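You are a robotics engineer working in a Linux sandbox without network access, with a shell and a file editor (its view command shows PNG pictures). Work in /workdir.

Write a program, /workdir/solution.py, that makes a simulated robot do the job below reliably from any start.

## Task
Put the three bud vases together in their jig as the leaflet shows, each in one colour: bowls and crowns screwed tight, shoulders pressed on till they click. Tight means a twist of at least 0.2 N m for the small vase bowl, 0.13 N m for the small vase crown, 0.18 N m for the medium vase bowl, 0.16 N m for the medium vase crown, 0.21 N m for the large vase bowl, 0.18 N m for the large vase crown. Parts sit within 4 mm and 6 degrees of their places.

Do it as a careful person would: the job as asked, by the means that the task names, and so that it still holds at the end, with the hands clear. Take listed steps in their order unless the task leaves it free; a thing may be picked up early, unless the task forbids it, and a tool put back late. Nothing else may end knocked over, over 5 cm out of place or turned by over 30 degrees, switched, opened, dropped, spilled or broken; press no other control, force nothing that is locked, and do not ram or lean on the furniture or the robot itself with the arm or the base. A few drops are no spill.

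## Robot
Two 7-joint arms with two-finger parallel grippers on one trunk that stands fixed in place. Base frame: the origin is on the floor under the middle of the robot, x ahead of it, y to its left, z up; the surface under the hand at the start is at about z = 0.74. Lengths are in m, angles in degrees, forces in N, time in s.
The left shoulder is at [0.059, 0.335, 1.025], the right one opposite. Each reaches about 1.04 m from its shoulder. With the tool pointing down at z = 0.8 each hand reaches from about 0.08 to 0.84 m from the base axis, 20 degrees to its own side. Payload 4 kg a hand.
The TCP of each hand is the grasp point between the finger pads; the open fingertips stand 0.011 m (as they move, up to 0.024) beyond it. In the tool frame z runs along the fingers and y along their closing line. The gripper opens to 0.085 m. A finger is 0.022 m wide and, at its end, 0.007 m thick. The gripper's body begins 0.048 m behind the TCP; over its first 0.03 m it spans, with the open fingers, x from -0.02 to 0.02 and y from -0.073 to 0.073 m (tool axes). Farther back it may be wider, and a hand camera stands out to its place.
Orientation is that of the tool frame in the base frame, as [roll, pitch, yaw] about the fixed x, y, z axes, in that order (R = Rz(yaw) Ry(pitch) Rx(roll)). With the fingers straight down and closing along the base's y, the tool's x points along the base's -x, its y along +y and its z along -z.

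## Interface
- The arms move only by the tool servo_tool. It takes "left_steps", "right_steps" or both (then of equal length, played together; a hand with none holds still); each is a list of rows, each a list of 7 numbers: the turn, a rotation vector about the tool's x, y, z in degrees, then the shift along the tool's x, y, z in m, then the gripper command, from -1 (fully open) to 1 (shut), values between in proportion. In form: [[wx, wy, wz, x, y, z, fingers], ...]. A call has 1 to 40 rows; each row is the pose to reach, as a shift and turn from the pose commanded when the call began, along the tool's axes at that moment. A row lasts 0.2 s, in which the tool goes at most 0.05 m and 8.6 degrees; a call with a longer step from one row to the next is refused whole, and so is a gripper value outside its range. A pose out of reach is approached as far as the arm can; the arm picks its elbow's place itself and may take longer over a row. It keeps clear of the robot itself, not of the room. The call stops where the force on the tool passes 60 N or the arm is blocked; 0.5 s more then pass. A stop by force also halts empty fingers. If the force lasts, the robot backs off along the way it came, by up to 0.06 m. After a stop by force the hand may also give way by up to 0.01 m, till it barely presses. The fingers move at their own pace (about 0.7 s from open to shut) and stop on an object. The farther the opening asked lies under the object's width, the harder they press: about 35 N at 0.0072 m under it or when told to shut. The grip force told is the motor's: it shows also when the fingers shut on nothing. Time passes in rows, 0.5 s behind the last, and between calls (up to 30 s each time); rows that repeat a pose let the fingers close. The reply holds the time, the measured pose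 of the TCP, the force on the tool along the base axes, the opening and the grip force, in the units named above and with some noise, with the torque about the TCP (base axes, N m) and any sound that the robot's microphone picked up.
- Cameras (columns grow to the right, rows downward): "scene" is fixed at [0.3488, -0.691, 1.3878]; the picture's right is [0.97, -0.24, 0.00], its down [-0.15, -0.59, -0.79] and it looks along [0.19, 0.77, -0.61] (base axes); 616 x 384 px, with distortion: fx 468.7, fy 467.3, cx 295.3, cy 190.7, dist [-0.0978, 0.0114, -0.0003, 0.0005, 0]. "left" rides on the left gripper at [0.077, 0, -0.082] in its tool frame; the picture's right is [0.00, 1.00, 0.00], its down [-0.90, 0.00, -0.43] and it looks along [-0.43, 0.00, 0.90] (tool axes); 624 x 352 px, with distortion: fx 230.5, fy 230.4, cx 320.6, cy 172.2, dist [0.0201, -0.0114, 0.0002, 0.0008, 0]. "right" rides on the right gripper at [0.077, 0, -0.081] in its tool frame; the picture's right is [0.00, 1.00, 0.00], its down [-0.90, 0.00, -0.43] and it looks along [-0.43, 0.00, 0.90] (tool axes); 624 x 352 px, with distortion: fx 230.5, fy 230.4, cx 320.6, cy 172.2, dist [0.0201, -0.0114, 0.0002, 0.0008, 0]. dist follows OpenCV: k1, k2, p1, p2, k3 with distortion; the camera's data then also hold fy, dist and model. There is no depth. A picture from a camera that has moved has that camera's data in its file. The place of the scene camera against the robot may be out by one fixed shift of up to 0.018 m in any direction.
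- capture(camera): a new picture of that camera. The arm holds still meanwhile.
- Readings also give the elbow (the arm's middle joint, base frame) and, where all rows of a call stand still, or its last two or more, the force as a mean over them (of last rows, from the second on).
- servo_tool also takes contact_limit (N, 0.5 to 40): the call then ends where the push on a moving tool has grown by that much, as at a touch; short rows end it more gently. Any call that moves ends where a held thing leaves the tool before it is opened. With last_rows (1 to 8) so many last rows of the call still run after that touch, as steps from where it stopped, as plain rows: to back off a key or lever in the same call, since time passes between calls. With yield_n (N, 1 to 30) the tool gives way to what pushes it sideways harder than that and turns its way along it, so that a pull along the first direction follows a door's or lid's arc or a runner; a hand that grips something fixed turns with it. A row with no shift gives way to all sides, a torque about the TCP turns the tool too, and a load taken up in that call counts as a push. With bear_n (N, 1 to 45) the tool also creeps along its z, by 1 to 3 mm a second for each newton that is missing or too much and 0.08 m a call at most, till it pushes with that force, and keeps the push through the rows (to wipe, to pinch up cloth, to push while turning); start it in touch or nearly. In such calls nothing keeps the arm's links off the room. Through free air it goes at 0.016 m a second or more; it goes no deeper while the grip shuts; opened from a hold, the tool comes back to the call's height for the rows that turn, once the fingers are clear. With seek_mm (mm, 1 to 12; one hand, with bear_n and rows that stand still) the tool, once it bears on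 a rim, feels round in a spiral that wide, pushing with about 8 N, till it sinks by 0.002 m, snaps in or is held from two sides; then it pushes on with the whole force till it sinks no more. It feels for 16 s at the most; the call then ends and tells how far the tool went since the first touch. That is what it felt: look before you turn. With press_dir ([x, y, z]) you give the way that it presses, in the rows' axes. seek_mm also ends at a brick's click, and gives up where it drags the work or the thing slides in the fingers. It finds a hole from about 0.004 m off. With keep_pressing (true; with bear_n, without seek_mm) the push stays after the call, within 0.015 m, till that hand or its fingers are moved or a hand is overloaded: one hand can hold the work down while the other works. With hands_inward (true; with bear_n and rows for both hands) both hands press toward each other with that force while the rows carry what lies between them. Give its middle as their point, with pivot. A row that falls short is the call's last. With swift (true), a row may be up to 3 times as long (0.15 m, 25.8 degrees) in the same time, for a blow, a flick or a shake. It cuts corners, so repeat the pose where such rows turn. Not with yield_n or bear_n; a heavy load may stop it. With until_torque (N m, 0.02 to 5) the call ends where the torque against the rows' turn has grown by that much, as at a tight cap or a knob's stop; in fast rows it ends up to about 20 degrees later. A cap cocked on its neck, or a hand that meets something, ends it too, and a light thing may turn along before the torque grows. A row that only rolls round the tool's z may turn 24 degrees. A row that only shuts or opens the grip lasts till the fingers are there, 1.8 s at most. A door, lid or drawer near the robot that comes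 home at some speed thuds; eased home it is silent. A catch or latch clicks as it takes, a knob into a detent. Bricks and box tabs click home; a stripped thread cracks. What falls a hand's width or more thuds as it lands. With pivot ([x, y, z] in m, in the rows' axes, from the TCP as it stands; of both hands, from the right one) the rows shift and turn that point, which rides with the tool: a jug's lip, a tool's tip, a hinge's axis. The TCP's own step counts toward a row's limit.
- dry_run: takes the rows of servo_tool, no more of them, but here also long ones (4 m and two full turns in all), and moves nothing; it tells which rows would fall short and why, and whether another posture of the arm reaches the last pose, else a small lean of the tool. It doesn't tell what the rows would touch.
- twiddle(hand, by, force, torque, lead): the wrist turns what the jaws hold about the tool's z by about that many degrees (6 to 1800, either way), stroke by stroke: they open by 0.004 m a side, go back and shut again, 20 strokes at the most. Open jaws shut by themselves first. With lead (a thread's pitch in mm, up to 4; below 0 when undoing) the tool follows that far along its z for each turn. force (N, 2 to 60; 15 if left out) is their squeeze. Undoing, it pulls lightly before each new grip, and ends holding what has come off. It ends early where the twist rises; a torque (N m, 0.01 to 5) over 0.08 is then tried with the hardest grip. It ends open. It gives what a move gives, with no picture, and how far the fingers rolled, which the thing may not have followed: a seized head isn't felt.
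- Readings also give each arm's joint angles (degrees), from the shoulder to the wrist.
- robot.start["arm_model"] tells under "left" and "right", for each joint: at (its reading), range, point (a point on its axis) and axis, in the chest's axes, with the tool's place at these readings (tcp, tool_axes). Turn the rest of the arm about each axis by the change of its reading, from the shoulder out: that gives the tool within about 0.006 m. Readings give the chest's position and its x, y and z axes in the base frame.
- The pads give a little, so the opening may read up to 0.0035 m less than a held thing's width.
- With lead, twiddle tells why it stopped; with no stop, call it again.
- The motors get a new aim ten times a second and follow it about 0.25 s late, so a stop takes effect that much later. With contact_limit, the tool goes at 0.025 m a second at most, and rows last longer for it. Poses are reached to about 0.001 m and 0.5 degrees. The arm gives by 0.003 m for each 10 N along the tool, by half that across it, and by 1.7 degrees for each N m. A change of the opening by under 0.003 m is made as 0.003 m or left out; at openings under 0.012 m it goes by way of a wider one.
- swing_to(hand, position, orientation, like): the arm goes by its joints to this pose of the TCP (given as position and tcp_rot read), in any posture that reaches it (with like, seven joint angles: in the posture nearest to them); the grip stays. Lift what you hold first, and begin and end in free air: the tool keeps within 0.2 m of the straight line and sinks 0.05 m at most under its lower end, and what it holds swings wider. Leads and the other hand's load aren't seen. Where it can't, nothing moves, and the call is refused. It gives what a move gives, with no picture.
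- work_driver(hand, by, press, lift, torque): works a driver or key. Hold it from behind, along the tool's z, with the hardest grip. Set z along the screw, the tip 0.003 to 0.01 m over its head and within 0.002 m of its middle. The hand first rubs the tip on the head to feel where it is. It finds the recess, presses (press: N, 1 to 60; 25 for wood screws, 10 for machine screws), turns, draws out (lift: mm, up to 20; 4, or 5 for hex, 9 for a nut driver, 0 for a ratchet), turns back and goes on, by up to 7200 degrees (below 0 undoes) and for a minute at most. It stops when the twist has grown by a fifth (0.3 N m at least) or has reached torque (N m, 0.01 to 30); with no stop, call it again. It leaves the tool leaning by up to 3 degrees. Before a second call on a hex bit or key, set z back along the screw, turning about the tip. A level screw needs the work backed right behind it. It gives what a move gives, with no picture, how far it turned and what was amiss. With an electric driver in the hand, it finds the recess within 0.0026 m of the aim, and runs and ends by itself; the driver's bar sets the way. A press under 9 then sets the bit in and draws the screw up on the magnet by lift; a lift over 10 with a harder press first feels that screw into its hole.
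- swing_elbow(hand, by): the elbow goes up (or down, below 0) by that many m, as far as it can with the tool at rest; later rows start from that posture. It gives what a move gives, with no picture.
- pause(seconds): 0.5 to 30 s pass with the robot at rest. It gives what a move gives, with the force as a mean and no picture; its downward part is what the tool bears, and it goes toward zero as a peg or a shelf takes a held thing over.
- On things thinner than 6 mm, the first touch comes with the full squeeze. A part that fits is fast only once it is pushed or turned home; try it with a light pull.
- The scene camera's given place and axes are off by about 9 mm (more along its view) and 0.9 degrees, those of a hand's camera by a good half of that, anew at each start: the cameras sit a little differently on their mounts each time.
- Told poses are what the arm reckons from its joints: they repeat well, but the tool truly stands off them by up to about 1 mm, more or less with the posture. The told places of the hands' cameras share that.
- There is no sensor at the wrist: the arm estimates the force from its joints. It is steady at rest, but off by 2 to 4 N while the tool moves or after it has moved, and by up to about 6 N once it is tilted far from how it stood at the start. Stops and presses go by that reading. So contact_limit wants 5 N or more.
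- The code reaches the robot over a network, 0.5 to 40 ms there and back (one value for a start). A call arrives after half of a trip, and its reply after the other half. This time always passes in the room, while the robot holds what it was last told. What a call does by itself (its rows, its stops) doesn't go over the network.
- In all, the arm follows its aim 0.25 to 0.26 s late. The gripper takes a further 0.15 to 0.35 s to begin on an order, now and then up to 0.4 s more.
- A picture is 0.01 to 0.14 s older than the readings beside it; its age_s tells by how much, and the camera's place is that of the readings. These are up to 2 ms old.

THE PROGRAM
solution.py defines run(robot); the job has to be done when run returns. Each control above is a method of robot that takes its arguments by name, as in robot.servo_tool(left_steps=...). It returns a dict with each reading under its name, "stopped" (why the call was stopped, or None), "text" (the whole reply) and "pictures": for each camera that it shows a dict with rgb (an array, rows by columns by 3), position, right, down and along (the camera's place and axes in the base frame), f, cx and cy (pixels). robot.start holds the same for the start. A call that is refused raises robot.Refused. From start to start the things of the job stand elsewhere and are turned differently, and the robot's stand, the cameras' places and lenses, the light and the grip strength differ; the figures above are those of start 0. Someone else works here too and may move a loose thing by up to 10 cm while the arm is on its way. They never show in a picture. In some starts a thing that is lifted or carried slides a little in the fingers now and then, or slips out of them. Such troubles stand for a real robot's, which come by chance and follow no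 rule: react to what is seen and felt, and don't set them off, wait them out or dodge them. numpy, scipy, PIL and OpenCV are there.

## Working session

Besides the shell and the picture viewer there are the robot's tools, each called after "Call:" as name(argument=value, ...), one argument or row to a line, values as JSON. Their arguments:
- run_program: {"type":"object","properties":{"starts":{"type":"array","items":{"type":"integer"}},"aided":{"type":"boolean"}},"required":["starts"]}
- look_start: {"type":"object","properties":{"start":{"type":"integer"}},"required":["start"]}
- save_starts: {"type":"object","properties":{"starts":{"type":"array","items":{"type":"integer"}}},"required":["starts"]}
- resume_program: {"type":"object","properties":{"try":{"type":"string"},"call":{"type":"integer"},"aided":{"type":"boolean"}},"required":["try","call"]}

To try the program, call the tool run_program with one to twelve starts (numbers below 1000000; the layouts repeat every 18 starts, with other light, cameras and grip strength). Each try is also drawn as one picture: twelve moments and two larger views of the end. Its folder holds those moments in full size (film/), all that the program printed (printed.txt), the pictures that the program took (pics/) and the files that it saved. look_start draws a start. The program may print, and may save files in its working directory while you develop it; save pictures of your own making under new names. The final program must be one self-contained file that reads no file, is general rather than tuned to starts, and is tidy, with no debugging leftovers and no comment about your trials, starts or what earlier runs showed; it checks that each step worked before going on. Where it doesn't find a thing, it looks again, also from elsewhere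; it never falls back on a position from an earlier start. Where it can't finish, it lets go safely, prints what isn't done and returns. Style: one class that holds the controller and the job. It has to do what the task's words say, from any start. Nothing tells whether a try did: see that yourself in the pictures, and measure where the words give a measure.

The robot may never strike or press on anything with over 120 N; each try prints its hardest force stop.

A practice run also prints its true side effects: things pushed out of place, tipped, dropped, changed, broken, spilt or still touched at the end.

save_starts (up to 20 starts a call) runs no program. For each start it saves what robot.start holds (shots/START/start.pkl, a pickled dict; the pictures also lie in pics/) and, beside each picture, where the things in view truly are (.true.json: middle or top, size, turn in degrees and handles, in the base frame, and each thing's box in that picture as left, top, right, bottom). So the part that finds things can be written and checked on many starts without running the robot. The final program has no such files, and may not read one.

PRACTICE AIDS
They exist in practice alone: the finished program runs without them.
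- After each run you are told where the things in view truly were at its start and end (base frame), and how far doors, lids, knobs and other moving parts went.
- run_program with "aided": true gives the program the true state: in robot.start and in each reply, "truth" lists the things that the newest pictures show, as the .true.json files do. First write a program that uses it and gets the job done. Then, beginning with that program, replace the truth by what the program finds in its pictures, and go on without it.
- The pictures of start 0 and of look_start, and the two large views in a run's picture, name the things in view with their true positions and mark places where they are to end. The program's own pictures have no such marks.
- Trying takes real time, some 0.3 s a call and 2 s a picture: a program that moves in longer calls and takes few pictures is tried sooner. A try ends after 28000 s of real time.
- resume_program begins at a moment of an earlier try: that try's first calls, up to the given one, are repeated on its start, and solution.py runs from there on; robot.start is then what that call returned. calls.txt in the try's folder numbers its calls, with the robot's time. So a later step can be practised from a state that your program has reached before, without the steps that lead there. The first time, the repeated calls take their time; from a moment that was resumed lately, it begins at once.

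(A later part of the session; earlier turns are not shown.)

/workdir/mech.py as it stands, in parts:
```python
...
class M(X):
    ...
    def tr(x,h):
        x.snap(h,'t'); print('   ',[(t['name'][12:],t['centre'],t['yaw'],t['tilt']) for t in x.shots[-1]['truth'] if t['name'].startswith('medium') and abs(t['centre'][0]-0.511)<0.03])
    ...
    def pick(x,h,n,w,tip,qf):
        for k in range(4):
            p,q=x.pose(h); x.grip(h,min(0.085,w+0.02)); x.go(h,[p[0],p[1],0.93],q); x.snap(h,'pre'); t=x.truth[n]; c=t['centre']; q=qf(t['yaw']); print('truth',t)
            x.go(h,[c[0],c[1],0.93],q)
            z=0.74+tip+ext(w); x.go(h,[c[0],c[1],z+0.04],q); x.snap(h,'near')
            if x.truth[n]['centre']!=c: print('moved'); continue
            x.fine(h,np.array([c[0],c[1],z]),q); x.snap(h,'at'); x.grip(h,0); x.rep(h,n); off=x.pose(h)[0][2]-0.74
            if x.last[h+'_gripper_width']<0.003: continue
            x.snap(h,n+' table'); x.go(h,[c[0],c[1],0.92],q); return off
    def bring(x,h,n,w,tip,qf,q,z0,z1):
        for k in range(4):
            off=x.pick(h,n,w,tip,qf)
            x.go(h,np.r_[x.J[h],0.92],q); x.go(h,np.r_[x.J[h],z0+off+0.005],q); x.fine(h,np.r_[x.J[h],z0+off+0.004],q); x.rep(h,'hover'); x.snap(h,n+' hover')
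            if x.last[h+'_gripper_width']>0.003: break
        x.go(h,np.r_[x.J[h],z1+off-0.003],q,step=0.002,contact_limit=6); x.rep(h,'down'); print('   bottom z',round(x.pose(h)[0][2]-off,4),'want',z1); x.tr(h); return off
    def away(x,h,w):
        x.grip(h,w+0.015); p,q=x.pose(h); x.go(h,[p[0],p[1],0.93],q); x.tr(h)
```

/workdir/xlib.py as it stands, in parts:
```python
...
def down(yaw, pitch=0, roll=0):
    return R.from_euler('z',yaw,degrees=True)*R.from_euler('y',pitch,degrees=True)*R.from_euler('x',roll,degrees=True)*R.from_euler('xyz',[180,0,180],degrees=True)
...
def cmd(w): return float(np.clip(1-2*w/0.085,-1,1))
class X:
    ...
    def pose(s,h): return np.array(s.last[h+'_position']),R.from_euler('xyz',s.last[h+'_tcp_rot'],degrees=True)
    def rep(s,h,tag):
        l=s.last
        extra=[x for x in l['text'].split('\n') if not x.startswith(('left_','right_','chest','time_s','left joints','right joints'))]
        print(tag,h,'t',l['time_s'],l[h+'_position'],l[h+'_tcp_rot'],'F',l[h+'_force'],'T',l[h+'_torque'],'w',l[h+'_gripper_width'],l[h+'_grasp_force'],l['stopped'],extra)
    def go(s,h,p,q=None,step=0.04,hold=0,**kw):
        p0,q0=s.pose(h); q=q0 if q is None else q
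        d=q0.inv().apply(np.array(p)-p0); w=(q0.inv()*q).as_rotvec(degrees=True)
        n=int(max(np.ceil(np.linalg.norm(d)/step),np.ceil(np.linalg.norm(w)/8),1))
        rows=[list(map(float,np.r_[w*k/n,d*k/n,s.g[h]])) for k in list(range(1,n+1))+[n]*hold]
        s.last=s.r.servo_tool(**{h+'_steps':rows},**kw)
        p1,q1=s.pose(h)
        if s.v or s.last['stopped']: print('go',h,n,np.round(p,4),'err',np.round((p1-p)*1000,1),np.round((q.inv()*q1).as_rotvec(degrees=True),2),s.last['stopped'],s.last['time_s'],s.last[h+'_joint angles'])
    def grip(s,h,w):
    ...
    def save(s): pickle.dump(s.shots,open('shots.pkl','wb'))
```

```bash
cd /workdir && cat runs/007_start0/printed.txt | head -26 | cut -c1-250
```

```text
truth {'name': 'medium vase foot', 'centre': [0.451, 0.522, 0.771], 'size': [0.05, 0.058, 0.061], 'yaw': 143.0, 'tilt': 0, 'foot_top_z': [0.74, 0.801]}
medium vase foot left t 14.8 [0.451, 0.5216, 0.8042] [179.9, 0.0, -126.9] F [1.7, -0.8, -0.1] T [0.03, 0.09, 0.01] w 0.0057 33.3 None []
hover left t 24.0 [0.5111, 0.0799, 0.8236] [180.0, 0.0, -119.8] F [0.2, -0.5, 0.1] T [0.08, -0.03, 0.1] w 0.0057 32.7 None []
down left t 26.0 [0.5114, 0.08, 0.8142] [-179.9, 0.0, -120.3] F [0.1, -1.1, 4.2] T [-0.01, -0.1, 0.08] w 0.0057 33.1 None []
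   bottom z 0.75 want 0.75
    [('foot', [0.512, 0.08, 0.781], 150.0, 0)]
    [('foot', [0.512, 0.08, 0.781], 149.0, 0)]
truth {'name': 'medium vase stem', 'centre': [0.401, 0.209, 0.751], 'size': [0.021, 0.021, 0.023], 'yaw': -35.0, 'tilt': 0, 'foot_top_z': [0.74, 0.763]}
moved
truth {'name': 'medium vase stem', 'centre': [0.36, 0.247, 0.751], 'size': [0.021, 0.021, 0.023], 'yaw': -40.0, 'tilt': 0, 'foot_top_z': [0.74, 0.763]}
medium vase stem left t 45.5 [0.3603, 0.2474, 0.7685] [-179.9, 0.2, -120.4] F [-0.5, -0.7, 0.2] T [-0.01, -0.16, -0.13] w 0.0208 35.1 None []
hover left t 53.1 [0.511, 0.0802, 0.8443] [-179.9, 0.2, -120.2] F [-0.8, 0.4, -1.1] T [-0.15, -0.25, -0.03] w 0.0208 34.7 None []
go left 19 [0.5112 0.0802 0.8068] err [-0.3 -0.1  4.6] [ 0.1 -0.2  0.2] stopped in row 19 (left hand): the force on the tool changed by as much as was asked; the commanded pose now lies on the row's line, as far along as the tool got 57.5 [20.7, 43.6
down left t 57.5 [0.5109, 0.0801, 0.8114] [-179.9, 0.2, -120.2] F [-0.8, 0.1, 1.2] T [0.03, -0.21, 0.11] w 0.0208 35.0 stopped in row 19 (left hand): the force on the tool changed by as much as was asked; the commanded pose now lies on the row's line
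   bottom z 0.7829 want 0.7813
    [('foot', [0.511, 0.08, 0.781], 149.0, 0), ('stem', [0.511, 0.08, 0.794], -40.0, 0)]
    [('foot', [0.511, 0.08, 0.781], 149.0, 0), ('stem', [0.511, 0.08, 0.794], -40.0, 0)]
truth {'name': 'medium vase bowl', 'centre': [0.736, -0.286, 0.759], 'size': [0.052, 0.052, 0.038], 'yaw': -36.0, 'tilt': 0, 'foot_top_z': [0.74, 0.778]}
medium vase bowl right t 72.7 [0.7361, -0.2861, 0.7825] [-179.9, 0.0, 159.8] F [1.7, -1.3, 1.1] T [0.27, 0.36, -0.03] w 0.0517 34.9 None []
go right 4 [ 0.736 -0.286  0.92 ] err [-0.1  0.2 -2.2] [-0.2  0.2  0.1] stopped in row 4 (right hand): the held thing left the tool; the commanded pose is now the measured one 74.1 [-5.4, 64.2, -42.6, 30.6, 37.2, 92.2, 145.1]
hover right t 82.3 [0.512, 0.0792, 0.8575] [179.9, -0.1, 159.9] F [0.1, -1.1, 0.1] T [0.34, 0.04, -0.01] w 0.0 27.9 None []
truth {'name': 'medium vase bowl', 'centre': [0.71, -0.37, 0.759], 'size': [0.052, 0.052, 0.038], 'yaw': 12.0, 'tilt': 180, 'foot_top_z': [0.74, 0.778]}
medium vase bowl right t 95.9 [0.7133, -0.3708, 0.7962] [-179.9, 0.7, 160.0] F [-1.9, -2.4, 16.5] T [0.37, 0.18, 0.04] w 0.0252 35.3 None []
go right 4 [ 0.71 -0.37  0.92] err [ -0.9   0.  -77.4] [ 0.2  0.5 -0. ] stopped in row 3 (right hand): the held thing left the tool; the commanded pose is now the measured one 96.9 [-17.5, 63.4, -41.8, 49.8, 37.5, 77.8, 146.1]
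hover right t 105.5 [0.5118, 0.0801, 0.8716] [179.7, -0.3, 159.9] F [0.3, -1.0, -0.9] T [0.28, 0.1, 0.03] w 0.0 27.8 None []
truth {'name': 'medium vase bowl', 'centre': [0.712, -0.37, 0.759], 'size': [0.052, 0.052, 0.038], 'yaw': 14.0, 'tilt': 180, 'foot_top_z': [0.74, 0.778]}
```

```bash
cd /workdir
cat runs/007_start0/calls.txt | sed -n 55,75p | cut -c1-200; ls runs/007_start0/film
```

```text
55 59.9 s capture
56 62.8 s servo_tool
57 63.9 s servo_tool
58 64.9 s servo_tool
59 64.9 s capture
60 67.2 s servo_tool
61 68.5 s servo_tool
62 68.5 s capture
63 69.6 s servo_tool
64 70.8 s servo_tool
65 70.8 s capture
66 72.7 s servo_tool
67 72.7 s capture
68 74.1 s servo_tool
69 76.8 s servo_tool
70 77.8 s servo_tool
71 78.9 s servo_tool
72 80.0 s servo_tool
73 81.2 s servo_tool
74 82.3 s servo_tool
75 82.3 s capture
00_0s.png
01_12s.png
02_31s.png
03_43s.png
04_58s.png
05_74s.png
06_88s.png
07_106s.png
08_117s.png
09_131s.png
10_155s.png
11_165s.png
```

Call:
run_program(
  starts=[0],
  aided=true,
)

```text
start 0: the program ran to its end; ended at 185 s after 83 calls; force stops 0; side effects: none; picture: runs/008_start0/film.png
truly, at the start (base frame, m): small vase foot middle [0.601, 0.28, 0.768], turned -175.0 degrees; small vase stem middle [0.731, 0.115, 0.75], turned -30.0 degrees; medium vase foot middle [0.451, 0.522, 0.771], turned 143.0 degrees; medium vase stem middle [0.401, 0.209, 0.751], turned -35.0 degrees; large vase foot middle [0.605, 0.516, 0.774], turned 167.0 degrees; large vase stem middle [0.699, 0.312, 0.753], turned -122.0 degrees; small vase bowl middle [0.584, -0.223, 0.757], turned -63.0 degrees; small vase shoulder middle [0.328, -0.147, 0.759], turned 110.0 degrees; small vase crown middle [0.424, 0.275, 0.754], turned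 -124.0 degrees; medium vase bowl middle [0.736, -0.286, 0.759], turned -36.0 degrees; medium vase shoulder middle [0.644, 0.111, 0.762], turned -32.0 degrees; medium vase crown middle [0.47, -0.264, 0.755], turned 97.0 degrees; large vase bowl middle [0.394, 0.105, 0.761], turned -100.0 degrees; large vase shoulder middle [0.714, -0.013, 0.764], turned 160.0 degrees; large vase crown middle [0.85, 0.382, 0.757], turned -146.0 degrees
truly, at the end (base frame, m): small vase foot middle [0.601, 0.28, 0.768], turned -175.0 degrees; small vase stem middle [0.731, 0.115, 0.75], turned -30.0 degrees; medium vase foot middle [0.511, 0.08, 0.781], turned 150.0 degrees; medium vase stem middle [0.511, 0.08, 0.794], turned -36.0 degrees; large vase foot middle [0.605, 0.516, 0.774], turned 167.0 degrees; large vase stem middle [0.699, 0.312, 0.753], turned -122.0 degrees; small vase bowl middle [0.584, -0.223, 0.757], turned -63.0 degrees; small vase shoulder middle [0.328, -0.147, 0.759], turned 110.0 degrees; small vase crown middle [0.424, 0.275, 0.754], turned -124.0 degrees; medium vase bowl middle [0.511, 0.08, 0.825], turned -36.0 degrees; medium vase shoulder middle [0.644, 0.111, 0.762], turned -32.0 degrees; medium vase crown middle [0.47, -0.264, 0.755], turned 97.0 degrees; large vase bowl middle [0.394, 0.105, 0.761], turned -100.0 degrees; large vase shoulder middle [0.714, -0.013, 0.764], turned 160.0 degrees; large vase crown middle [0.85, 0.382, 0.757], turned -146.0 degrees; leaflet middle [0.876, 0.08, 0.873], turned -90.0 degrees
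w the measured one']
   bottom z 0.8086
turn right t 80.0 [0.5123, 0.0792, 0.8513] [179.8, -0.2, 111.7] F [0.5, -1.9, -0.4] T [0.36, 0.01, -0.01] w 0.0517 34.3 stopped in row 3 (right hand): the torque grew by the amount asked; the commanded pose is now the measured one ['stopped in row 3 (right hand): the torque grew by the amount asked; the commanded pose is now the measured one']
   bottom z 0.8086
turn right t 82.0 [0.5121, 0.0793, 0.8512] [179.8, -0.4, 85.8] F [1.2, -1.3, -0.5] T [0.21, 0.13, 0.05] w 0.0517 34.9 stopped in row 4 (right hand): the torque grew by the amount asked; the commanded pose is now the measured one ['stopped in row 4 (right hand): the torque grew by the amount asked; the commanded pose is now the measured one']
   bottom z 0.8085
turn right t 83.6 [0.5122, 0.0795, 0.8511] [180.0, -0.5, 45.6] F [-1.5, -3.2, 4.2] T [0.29, 0.0, 0.07] w 0.0517 34.5 None []
   bottom z 0.8084
turn right t 85.4 [0.5121, 0.0794, 0.851] [-179.9, -0.2, 5.4] F [-0.3, -1.4, 3.3] T [0.06, 0.11, 0.16] w 0.0517 34.6 None []
   bottom z 0.8083
turn right t 87.1 [0.5119, 0.0801, 0.8506] [-179.7, 0.0, -34.4] F [1.0, -2.9, 3.3] T [0.16, 0.42, -0.02] w 0.0517 34.5 None []
   bottom z 0.8079
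    [('foot', [0.512, 0.08, 0.781], 149.0, 0), ('stem', [0.513, 0.08, 0.794], -37.0, 0), ('bowl', [0.512, 0.08, 0.827], 129.0, 0)]
twiddle right t 149.9 [0.512, 0.0798, 0.8491] [-179.9, 0.2, -134.5] F [1.0, -0.7, -1.1] T [0.18, 0.29, 0.06] w 0.064 0.0 None ['fingers rolled: 820.0', 'strokes: 6']
   bottom z 0.8064
    [('foot', [0.512, 0.08, 0.781], 147.0, 0), ('stem', [0.512, 0.08, 0.794], -39.0, 0), ('bowl', [0.512, 0.08, 0.825], 29.0, 0)]
twiddle right t 173.6 [0.5114, 0.0798, 0.8494] [-179.4, -0.1, -35.6] F [0.5, -1.6, -1.5] T [0.33, 0.25, 0.01] w 0.0645 0.1 the twist at the wrist rose to the torque asked for ['fingers rolled: 71.0', 'strokes: 3', 'stopped: the twist at the wrist rose to the torque asked for']
   bottom z 0.8067
    [('foot', [0.512, 0.08, 0.781], 149.0, 0), ('stem', [0.512, 0.08, 0.794], -37.0, 0), ('bowl', [0.512, 0.08, 0.825], -37.0, 0)]
twiddle right t 185.4 [0.5111, 0.08, 0.8497] [-179.3, -0.1, -44.5] F [0.3, -1.5, -1.0] T [0.27, -0.04, 0.02] w 0.064 0.0 the twist at the wrist rose to the torque asked for ['fingers rolled: 2.0', 'strokes: 2', 'stopped: the twist at the wrist rose to the torque asked for']
   bottom z 0.807
    [('foot', [0.511, 0.08, 0.781], 150.0, 0), ('stem', [0.511, 0.08, 0.794], -36.0, 0), ('bowl', [0.511, 0.08, 0.825], -36.0, 0)]
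```

```bash
cd /workdir
cat > solution.py <<'E'
import sys; sys.path.insert(0,'/workdir')
from mech import *
def run(robot):
    x=M(robot,False); x.last=robot.pause(seconds=0.5); x.g['right']=cmd(0.064)
    try:
        x.away('right',0.052); x.go('right',[0.45,-0.3,1.0],down(-90));  x.go('right',[0.45,-0.3,1.0],down(-20))
        h='left'; x.go(h,[0.6,0.15,0.95],down(30)); off=x.bring(h,'medium vase shoulder',0.053,0.003,lambda y:down(30),down(30),0.8445,0.8396)
        for f in (10,16,24,32):
            x.last=robot.servo_tool(left_steps=[[0,0,0,0,0,0,1]]*6,bear_n=f); x.rep(h,'press %d'%f); print('   bottom z',round(x.pose(h)[0][2]-off,4)); x.tr(h)
        x.away(h,0.053); x.go(h,[0.45,0.35,1.0],down(30))
    finally: x.save()
E
sed -i 's/np.r_\[x.J\[h\],0.92\]/np.r_[x.J[h],0.95]/; s/\[c\[0\],c\[1\],0.92\]/[c[0],c[1],0.95]/; s/0\.93/0.96/g' mech.py; sed -i "s/l\['stopped'\],extra/extra/" xlib.py; tail -3 runs/008_start0/calls.txt
```

```text
81 173.6 s capture
82 185.4 s twiddle
83 185.4 s capture
```

Call:
resume_program(
  try="008_start0",
  call=82,
  aided=true,
)

```text
start 0: the program ran to its end; ended at 232 s after 41 calls; force stops 0; side effects: none; picture: runs/009_start0/film.png
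truly, at the start (base frame, m): small vase foot middle [0.601, 0.28, 0.768], turned -175.0 degrees; small vase stem middle [0.731, 0.115, 0.75], turned -30.0 degrees; medium vase foot middle [0.451, 0.522, 0.771], turned 143.0 degrees; medium vase stem middle [0.401, 0.209, 0.751], turned -35.0 degrees; large vase foot middle [0.605, 0.516, 0.774], turned 167.0 degrees; large vase stem middle [0.699, 0.312, 0.753], turned -122.0 degrees; small vase bowl middle [0.584, -0.223, 0.757], turned -63.0 degrees; small vase shoulder middle [0.328, -0.147, 0.759], turned 110.0 degrees; small vase crown middle [0.424, 0.275, 0.754], turned -124.0 degrees; medium vase bowl middle [0.736, -0.286, 0.759], turned -36.0 degrees; medium vase shoulder middle [0.644, 0.111, 0.762], turned -32.0 degrees; medium vase crown middle [0.47, -0.264, 0.755], turned 97.0 degrees; large vase bowl middle [0.394, 0.105, 0.761], turned -100.0 degrees; large vase shoulder middle [0.714, -0.013, 0.764], turned 160.0 degrees; large vase crown middle [0.85, 0.382, 0.757], turned -146.0 degrees
truly, at the end (base frame, m): small vase stem middle [0.731, 0.115, 0.75], turned -30.0 degrees; medium vase foot middle [0.513, 0.08, 0.781], turned 150.0 degrees; medium vase stem middle [0.513, 0.08, 0.794], turned -36.0 degrees; large vase foot middle [0.605, 0.516, 0.774], turned 167.0 degrees; large vase stem middle [0.699, 0.312, 0.753], turned -122.0 degrees; small vase bowl middle [0.584, -0.223, 0.757], turned -63.0 degrees; small vase shoulder middle [0.328, -0.147, 0.759], turned 110.0 degrees; small vase crown middle [0.424, 0.275, 0.754], turned -124.0 degrees; medium vase bowl middle [0.513, 0.08, 0.825], turned -36.0 degrees; medium vase shoulder middle [0.513, 0.08, 0.861], turned -34.0 degrees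; medium vase crown middle [0.47, -0.264, 0.755], turned 97.0 degrees; large vase bowl middle [0.394, 0.105, 0.761], turned -100.0 degrees; large vase shoulder middle [0.714, -0.013, 0.764], turned 160.0 degrees; large vase crown middle [0.85, 0.382, 0.757], turned -146.0 degrees
.6 [0.6436, 0.1106, 0.765] [180.0, 0.1, -150.0] F [-1.9, 0.3, 3.1] T [0.02, -0.45, -0.05] w 0.0512 33.8 []
hover left t 217.0 [0.5106, 0.0803, 0.8738] [-179.9, -0.1, -149.9] F [-0.8, -0.6, -0.4] T [-0.1, -0.19, -0.17] w 0.0512 33.3 []
go left 7 [0.5112 0.0802 0.8616] err [ 0.3 -0.4  4.3] [-0.1 -0.1  0.2] stopped in row 7 (left hand): the force on the tool changed by as much as was asked; the commanded pose now lies on the row's line, as far along as the tool got 219.2 [15.8, 40.3, -22.1, 86.5, 17.1, 56.6, 107.6]
down left t 219.2 [0.5115, 0.0798, 0.8659] [179.9, 0.1, -150.2] F [0.0, -0.7, 0.6] T [-0.01, -0.04, -0.05] w 0.0512 33.3 ["stopped in row 7 (left hand): the force on the tool changed by as much as was asked; the commanded pose now lies on the row's line, as far along as the tool got"]
   bottom z 0.8409 want 0.8396
    [('foot', [0.512, 0.08, 0.781], 150.0, 0), ('stem', [0.511, 0.08, 0.794], -36.0, 0), ('bowl', [0.512, 0.08, 0.825], -36.0, 0), ('shoulder', [0.512, 0.08, 0.863], -33.0, 0)]
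press 10 left t 221.0 [0.5116, 0.0795, 0.8657] [180.0, 0.3, -150.2] F [-0.6, 0.6, 8.4] T [-0.03, -0.01, -0.08] w 0.0512 34.1 []
   bottom z 0.8407
    [('foot', [0.512, 0.08, 0.781], 150.0, 0), ('stem', [0.512, 0.08, 0.794], -36.0, 0), ('bowl', [0.512, 0.08, 0.825], -36.0, 0), ('shoulder', [0.512, 0.08, 0.862], -33.0, 0)]
press 16 left t 222.7 [0.512, 0.0793, 0.8656] [-180.0, 0.4, -150.2] F [-2.6, 1.7, 15.7] T [0.03, 0.09, -0.08] w 0.0512 33.4 []
   bottom z 0.8406
    [('foot', [0.512, 0.08, 0.781], 150.0, 0), ('stem', [0.512, 0.08, 0.794], -36.0, 0), ('bowl', [0.512, 0.08, 0.825], -36.0, 0), ('shoulder', [0.512, 0.08, 0.862], -33.0, 0)]
press 24 left t 224.5 [0.5121, 0.0792, 0.8645] [179.9, 0.5, -150.2] F [-5.7, 2.6, 23.8] T [0.23, 0.05, -0.05] w 0.0512 33.5 ['heard: snap']
   bottom z 0.8395
    [('foot', [0.512, 0.08, 0.781], 150.0, 0), ('stem', [0.512, 0.079, 0.794], -36.0, 0), ('bowl', [0.512, 0.08, 0.825], -36.0, 0), ('shoulder', [0.513, 0.08, 0.861], -33.0, 0)]
press 32 left t 226.3 [0.5125, 0.079, 0.8643] [-180.0, 0.7, -150.3] F [-6.1, 2.2, 30.2] T [0.36, 0.17, -0.04] w 0.0512 34.0 []
   bottom z 0.8393
    [('foot', [0.513, 0.079, 0.781], 150.0, 0), ('stem', [0.513, 0.079, 0.794], -36.0, 0), ('bowl', [0.513, 0.079, 0.824], -36.0, 0), ('shoulder', [0.513, 0.079, 0.861], -34.0, 0)]
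    [('foot', [0.513, 0.08, 0.781], 150.0, 0), ('stem', [0.513, 0.08, 0.794], -36.0, 0), ('bowl', [0.513, 0.08, 0.825], -36.0, 0), ('shoulder', [0.513, 0.08, 0.861], -34.0, 0)]
```

```bash
cd /workdir
cat > solution.py <<'E'
import sys; sys.path.insert(0,'/workdir')
from mech import *
def run(robot):
    x=M(robot,False); x.last=robot.pause(seconds=0.5); x.g['left']=cmd(0.068)
    x.J['right']=np.array([0.5128,0.0795])
    try:
        h='right'; off=x.bring(h,'medium vase crown',0.043,0.020,lambda y:down(-20),down(-20),0.8835,0.8775)
        for k in range(3):
            x.last=robot.servo_tool(right_steps=[[0,0,15*j,0,0,0,1] for j in range(1,7)],bear_n=4); x.rep(h,'turn'); print('   bottom z',round(x.pose(h)[0][2]-off,4))
        x.tr(h)
        for tq in (0.25,0.25,0.4,0.6,0.9,1.3):
            x.last=robot.twiddle(hand=h,by=1080,lead=1.0,torque=tq); x.rep(h,'twiddle %s'%tq); print('   bottom z',round(x.pose(h)[0][2]-off,4)); x.tr(h)
    finally: x.save()
E
tail -2 runs/009_start0/calls.txt; sed -i "s/if s.v or s.last\['stopped'\]: print('go'/if s.v or (s.last['stopped'] and 'asked' not in s.last['stopped']): print('go'/; s/,extra)/,[e[:70] for e in extra])/" xlib.py
```

```text
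122 229.5 s capture
123 231.6 s servo_tool
```

Call:
resume_program(
  try="009_start0",
  call=123,
  aided=true,
)

```text
start 0: the program ran to its end; ended at 535 s after 40 calls; force stops 0; side effects: none; picture: runs/010_start0/film.png
truly, at the start (base frame, m): small vase foot middle [0.601, 0.28, 0.768], turned -175.0 degrees; small vase stem middle [0.731, 0.115, 0.75], turned -30.0 degrees; medium vase foot middle [0.451, 0.522, 0.771], turned 143.0 degrees; medium vase stem middle [0.401, 0.209, 0.751], turned -35.0 degrees; large vase foot middle [0.605, 0.516, 0.774], turned 167.0 degrees; large vase stem middle [0.699, 0.312, 0.753], turned -122.0 degrees; small vase bowl middle [0.584, -0.223, 0.757], turned -63.0 degrees; small vase shoulder middle [0.328, -0.147, 0.759], turned 110.0 degrees; small vase crown middle [0.424, 0.275, 0.754], turned -124.0 degrees; medium vase bowl middle [0.736, -0.286, 0.759], turned -36.0 degrees; medium vase shoulder middle [0.644, 0.111, 0.762], turned -32.0 degrees; medium vase crown middle [0.47, -0.264, 0.755], turned 97.0 degrees; large vase bowl middle [0.394, 0.105, 0.761], turned -100.0 degrees; large vase shoulder middle [0.714, -0.013, 0.764], turned 160.0 degrees; large vase crown middle [0.85, 0.382, 0.757], turned -146.0 degrees
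truly, at the end (base frame, m): small vase foot middle [0.601, 0.28, 0.768], turned -175.0 degrees; small vase stem middle [0.731, 0.115, 0.75], turned -30.0 degrees; medium vase foot middle [0.512, 0.08, 0.781], turned 147.0 degrees; medium vase stem middle [0.512, 0.08, 0.794], turned -39.0 degrees; large vase foot middle [0.605, 0.516, 0.774], turned 167.0 degrees; large vase stem middle [0.699, 0.312, 0.753], turned -122.0 degrees; small vase bowl middle [0.584, -0.223, 0.757], turned -63.0 degrees; small vase shoulder middle [0.328, -0.147, 0.759], turned 110.0 degrees; small vase crown middle [0.424, 0.275, 0.754], turned -124.0 degrees; medium vase bowl middle [0.512, 0.08, 0.825], turned -39.0 degrees; medium vase shoulder middle [0.512, 0.08, 0.861], turned -36.0 degrees; medium vase crown middle [0.512, 0.08, 0.893], turned 94.0 degrees; large vase bowl middle [0.394, 0.105, 0.761], turned -100.0 degrees; large vase shoulder middle [0.714, -0.013, 0.764], turned 160.0 degrees; large vase crown middle [0.85, 0.382, 0.757], turned -146.0 degrees; leaflet middle [0.876, 0.08, 0.873], turned -90.0 degrees
0.8788
    [('foot', [0.512, 0.08, 0.781], 151.0, 0), ('stem', [0.511, 0.08, 0.794], -35.0, 0), ('bowl', [0.512, 0.08, 0.825], -35.0, 0), ('shoulder', [0.512, 0.08, 0.861], -33.0, 0), ('crown', [0.512, 0.08, 0.893], 98.0, 0)]
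twiddle 0.25 right t 329.9 [0.5133, 0.08, 0.9216] [-179.6, 0.1, 23.3] F [0.9, -0.2, -0.7] T [0.12, 0.24, 0.05] w 0.0624 0.1 ['fingers rolled: 3.0', 'strokes: 2', 'stopped: the twist at the wrist rose to the torque asked for']
   bottom z 0.879
    [('foot', [0.512, 0.08, 0.781], 150.0, 0), ('stem', [0.512, 0.08, 0.794], -36.0, 0), ('bowl', [0.512, 0.08, 0.825], -36.0, 0), ('shoulder', [0.512, 0.08, 0.861], -33.0, 0), ('crown', [0.512, 0.08, 0.893], 97.0, 0)]
twiddle 0.4 right t 343.1 [0.5134, 0.0803, 0.9218] [-179.6, 0.2, 9.4] F [0.3, -1.1, -1.6] T [0.22, 0.15, 0.06] w 0.0624 0.0 ['fingers rolled: 8.0', 'strokes: 2', 'stopped: the twist at the wrist rose to the torque asked for']
   bottom z 0.8792
    [('foot', [0.512, 0.08, 0.781], 151.0, 0), ('stem', [0.512, 0.08, 0.794], -35.0, 0), ('bowl', [0.512, 0.08, 0.825], -35.0, 0), ('shoulder', [0.512, 0.08, 0.861], -33.0, 0), ('crown', [0.512, 0.08, 0.893], 98.0, 0)]
twiddle 0.6 right t 387.1 [0.5128, 0.0794, 0.92] [-179.2, 0.7, 5.2] F [0.4, -1.9, -1.6] T [0.3, 0.21, 0.0] w 0.0632 0.1 ['fingers rolled: 146.0', 'strokes: 5', 'stopped: it turns too hard, or the strokes slip, at about 0.52 N m']
   bottom z 0.8774
    [('foot', [0.512, 0.08, 0.781], 148.0, 0), ('stem', [0.512, 0.08, 0.794], -38.0, 0), ('bowl', [0.512, 0.08, 0.825], -39.0, 0), ('shoulder', [0.512, 0.08, 0.861], -36.0, 0), ('crown', [0.512, 0.08, 0.893], 95.0, 0)]
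twiddle 0.9 right t 471.7 [0.513, 0.0828, 0.9172] [-179.4, 1.0, -51.4] F [1.2, -1.7, -0.9] T [0.22, 0.15, -0.04] w 0.0632 0.0 ['fingers rolled: 379.0', 'strokes: 9', 'stopped: it turns too hard, or the strokes slip, at about 0.57 N m']
   bottom z 0.8746
    [('foot', [0.512, 0.08, 0.781], 148.0, 0), ('stem', [0.512, 0.08, 0.794], -38.0, 0), ('bowl', [0.512, 0.08, 0.825], -39.0, 0), ('shoulder', [0.512, 0.08, 0.861], -36.0, 0), ('crown', [0.512, 0.08, 0.893], 95.0, 0)]
twiddle 1.3 right t 534.8 [0.5115, 0.0826, 0.9162] [179.3, 1.4, -129.3] F [1.7, -0.3, -0.6] T [0.23, 0.28, -0.04] w 0.0628 0.1 ['fingers rolled: 800.0', 'strokes: 5']
   bottom z 0.8736
    [('foot', [0.512, 0.08, 0.781], 147.0, 0), ('stem', [0.512, 0.08, 0.794], -39.0, 0), ('bowl', [0.512, 0.08, 0.825], -39.0, 0), ('shoulder', [0.512, 0.08, 0.861], -36.0, 0), ('crown', [0.512, 0.08, 0.893], 94.0, 0)]
```

```bash
cd /workdir && head -16 runs/010_start0/printed.txt | cut -c1-250
```

```text
truth {'name': 'medium vase crown', 'centre': [0.47, -0.264, 0.755], 'size': [0.043, 0.043, 0.03], 'yaw': 97.0, 'tilt': 0, 'foot_top_z': [0.74, 0.77]}
medium vase crown right t 243.8 [0.4702, -0.2638, 0.7826] [179.9, 0.4, 160.3] F [1.5, -1.1, 1.9] T [0.16, 0.43, 0.02] w 0.0428 34.6 []
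hover right t 253.1 [0.5133, 0.0792, 0.9306] [179.9, -0.5, 159.8] F [1.2, -0.9, -1.0] T [0.08, 0.22, 0.05] w 0.0428 34.6 []
down right t 255.3 [0.5129, 0.0798, 0.9223] [-179.8, 0.2, 160.3] F [0.5, -1.0, -0.5] T [0.3, 0.08, 0.13] w 0.0428 34.5 ['stopped in row 7 (right hand): the force on the tool changed by as muc']
   bottom z 0.8797 want 0.8775
    [('foot', [0.512, 0.081, 0.781], 150.0, 0), ('stem', [0.512, 0.08, 0.794], -36.0, 0), ('bowl', [0.512, 0.081, 0.825], -36.0, 0), ('shoulder', [0.512, 0.08, 0.861], -34.0, 0), ('crown', [0.512, 0.08, 0.895], 97.0, 0)]
turn right t 258.2 [0.5127, 0.0803, 0.922] [180.0, -0.1, 70.2] F [-0.9, -2.3, 4.4] T [0.38, 0.31, 0.07] w 0.0428 35.0 []
   bottom z 0.8794
turn right t 261.1 [0.5129, 0.0798, 0.9218] [-179.8, -0.2, -19.7] F [-0.2, -1.8, 4.7] T [0.16, 0.37, 0.12] w 0.0428 35.1 []
   bottom z 0.8792
turn right t 264.0 [0.513, 0.0801, 0.9215] [-179.8, 0.1, -109.7] F [-0.6, -1.4, 4.8] T [0.16, 0.31, 0.01] w 0.0428 34.3 []
   bottom z 0.8789
    [('foot', [0.512, 0.08, 0.781], 149.0, 0), ('stem', [0.512, 0.08, 0.794], -36.0, 0), ('bowl', [0.512, 0.081, 0.825], -37.0, 0), ('shoulder', [0.513, 0.081, 0.861], -34.0, 0), ('crown', [0.513, 0.081, 0.894], -173.0, 0)]
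twiddle 0.25 right t 317.2 [0.513, 0.0802, 0.9214] [-179.8, 0.0, 34.5] F [1.0, -0.6, 0.0] T [0.13, 0.13, 0.1] w 0.0632 0.1 ['fingers rolled: 435.0', 'strokes: 5', 'stopped: the twist at the wrist rose to the torque asked for']
   bottom z 0.8788
    [('foot', [0.512, 0.08, 0.781], 151.0, 0), ('stem', [0.511, 0.08, 0.794], -35.0, 0), ('bowl', [0.512, 0.08, 0.825], -35.0, 0), ('shoulder', [0.512, 0.08, 0.861], -33.0, 0), ('crown', [0.512, 0.08, 0.893], 98.0, 0)]
```

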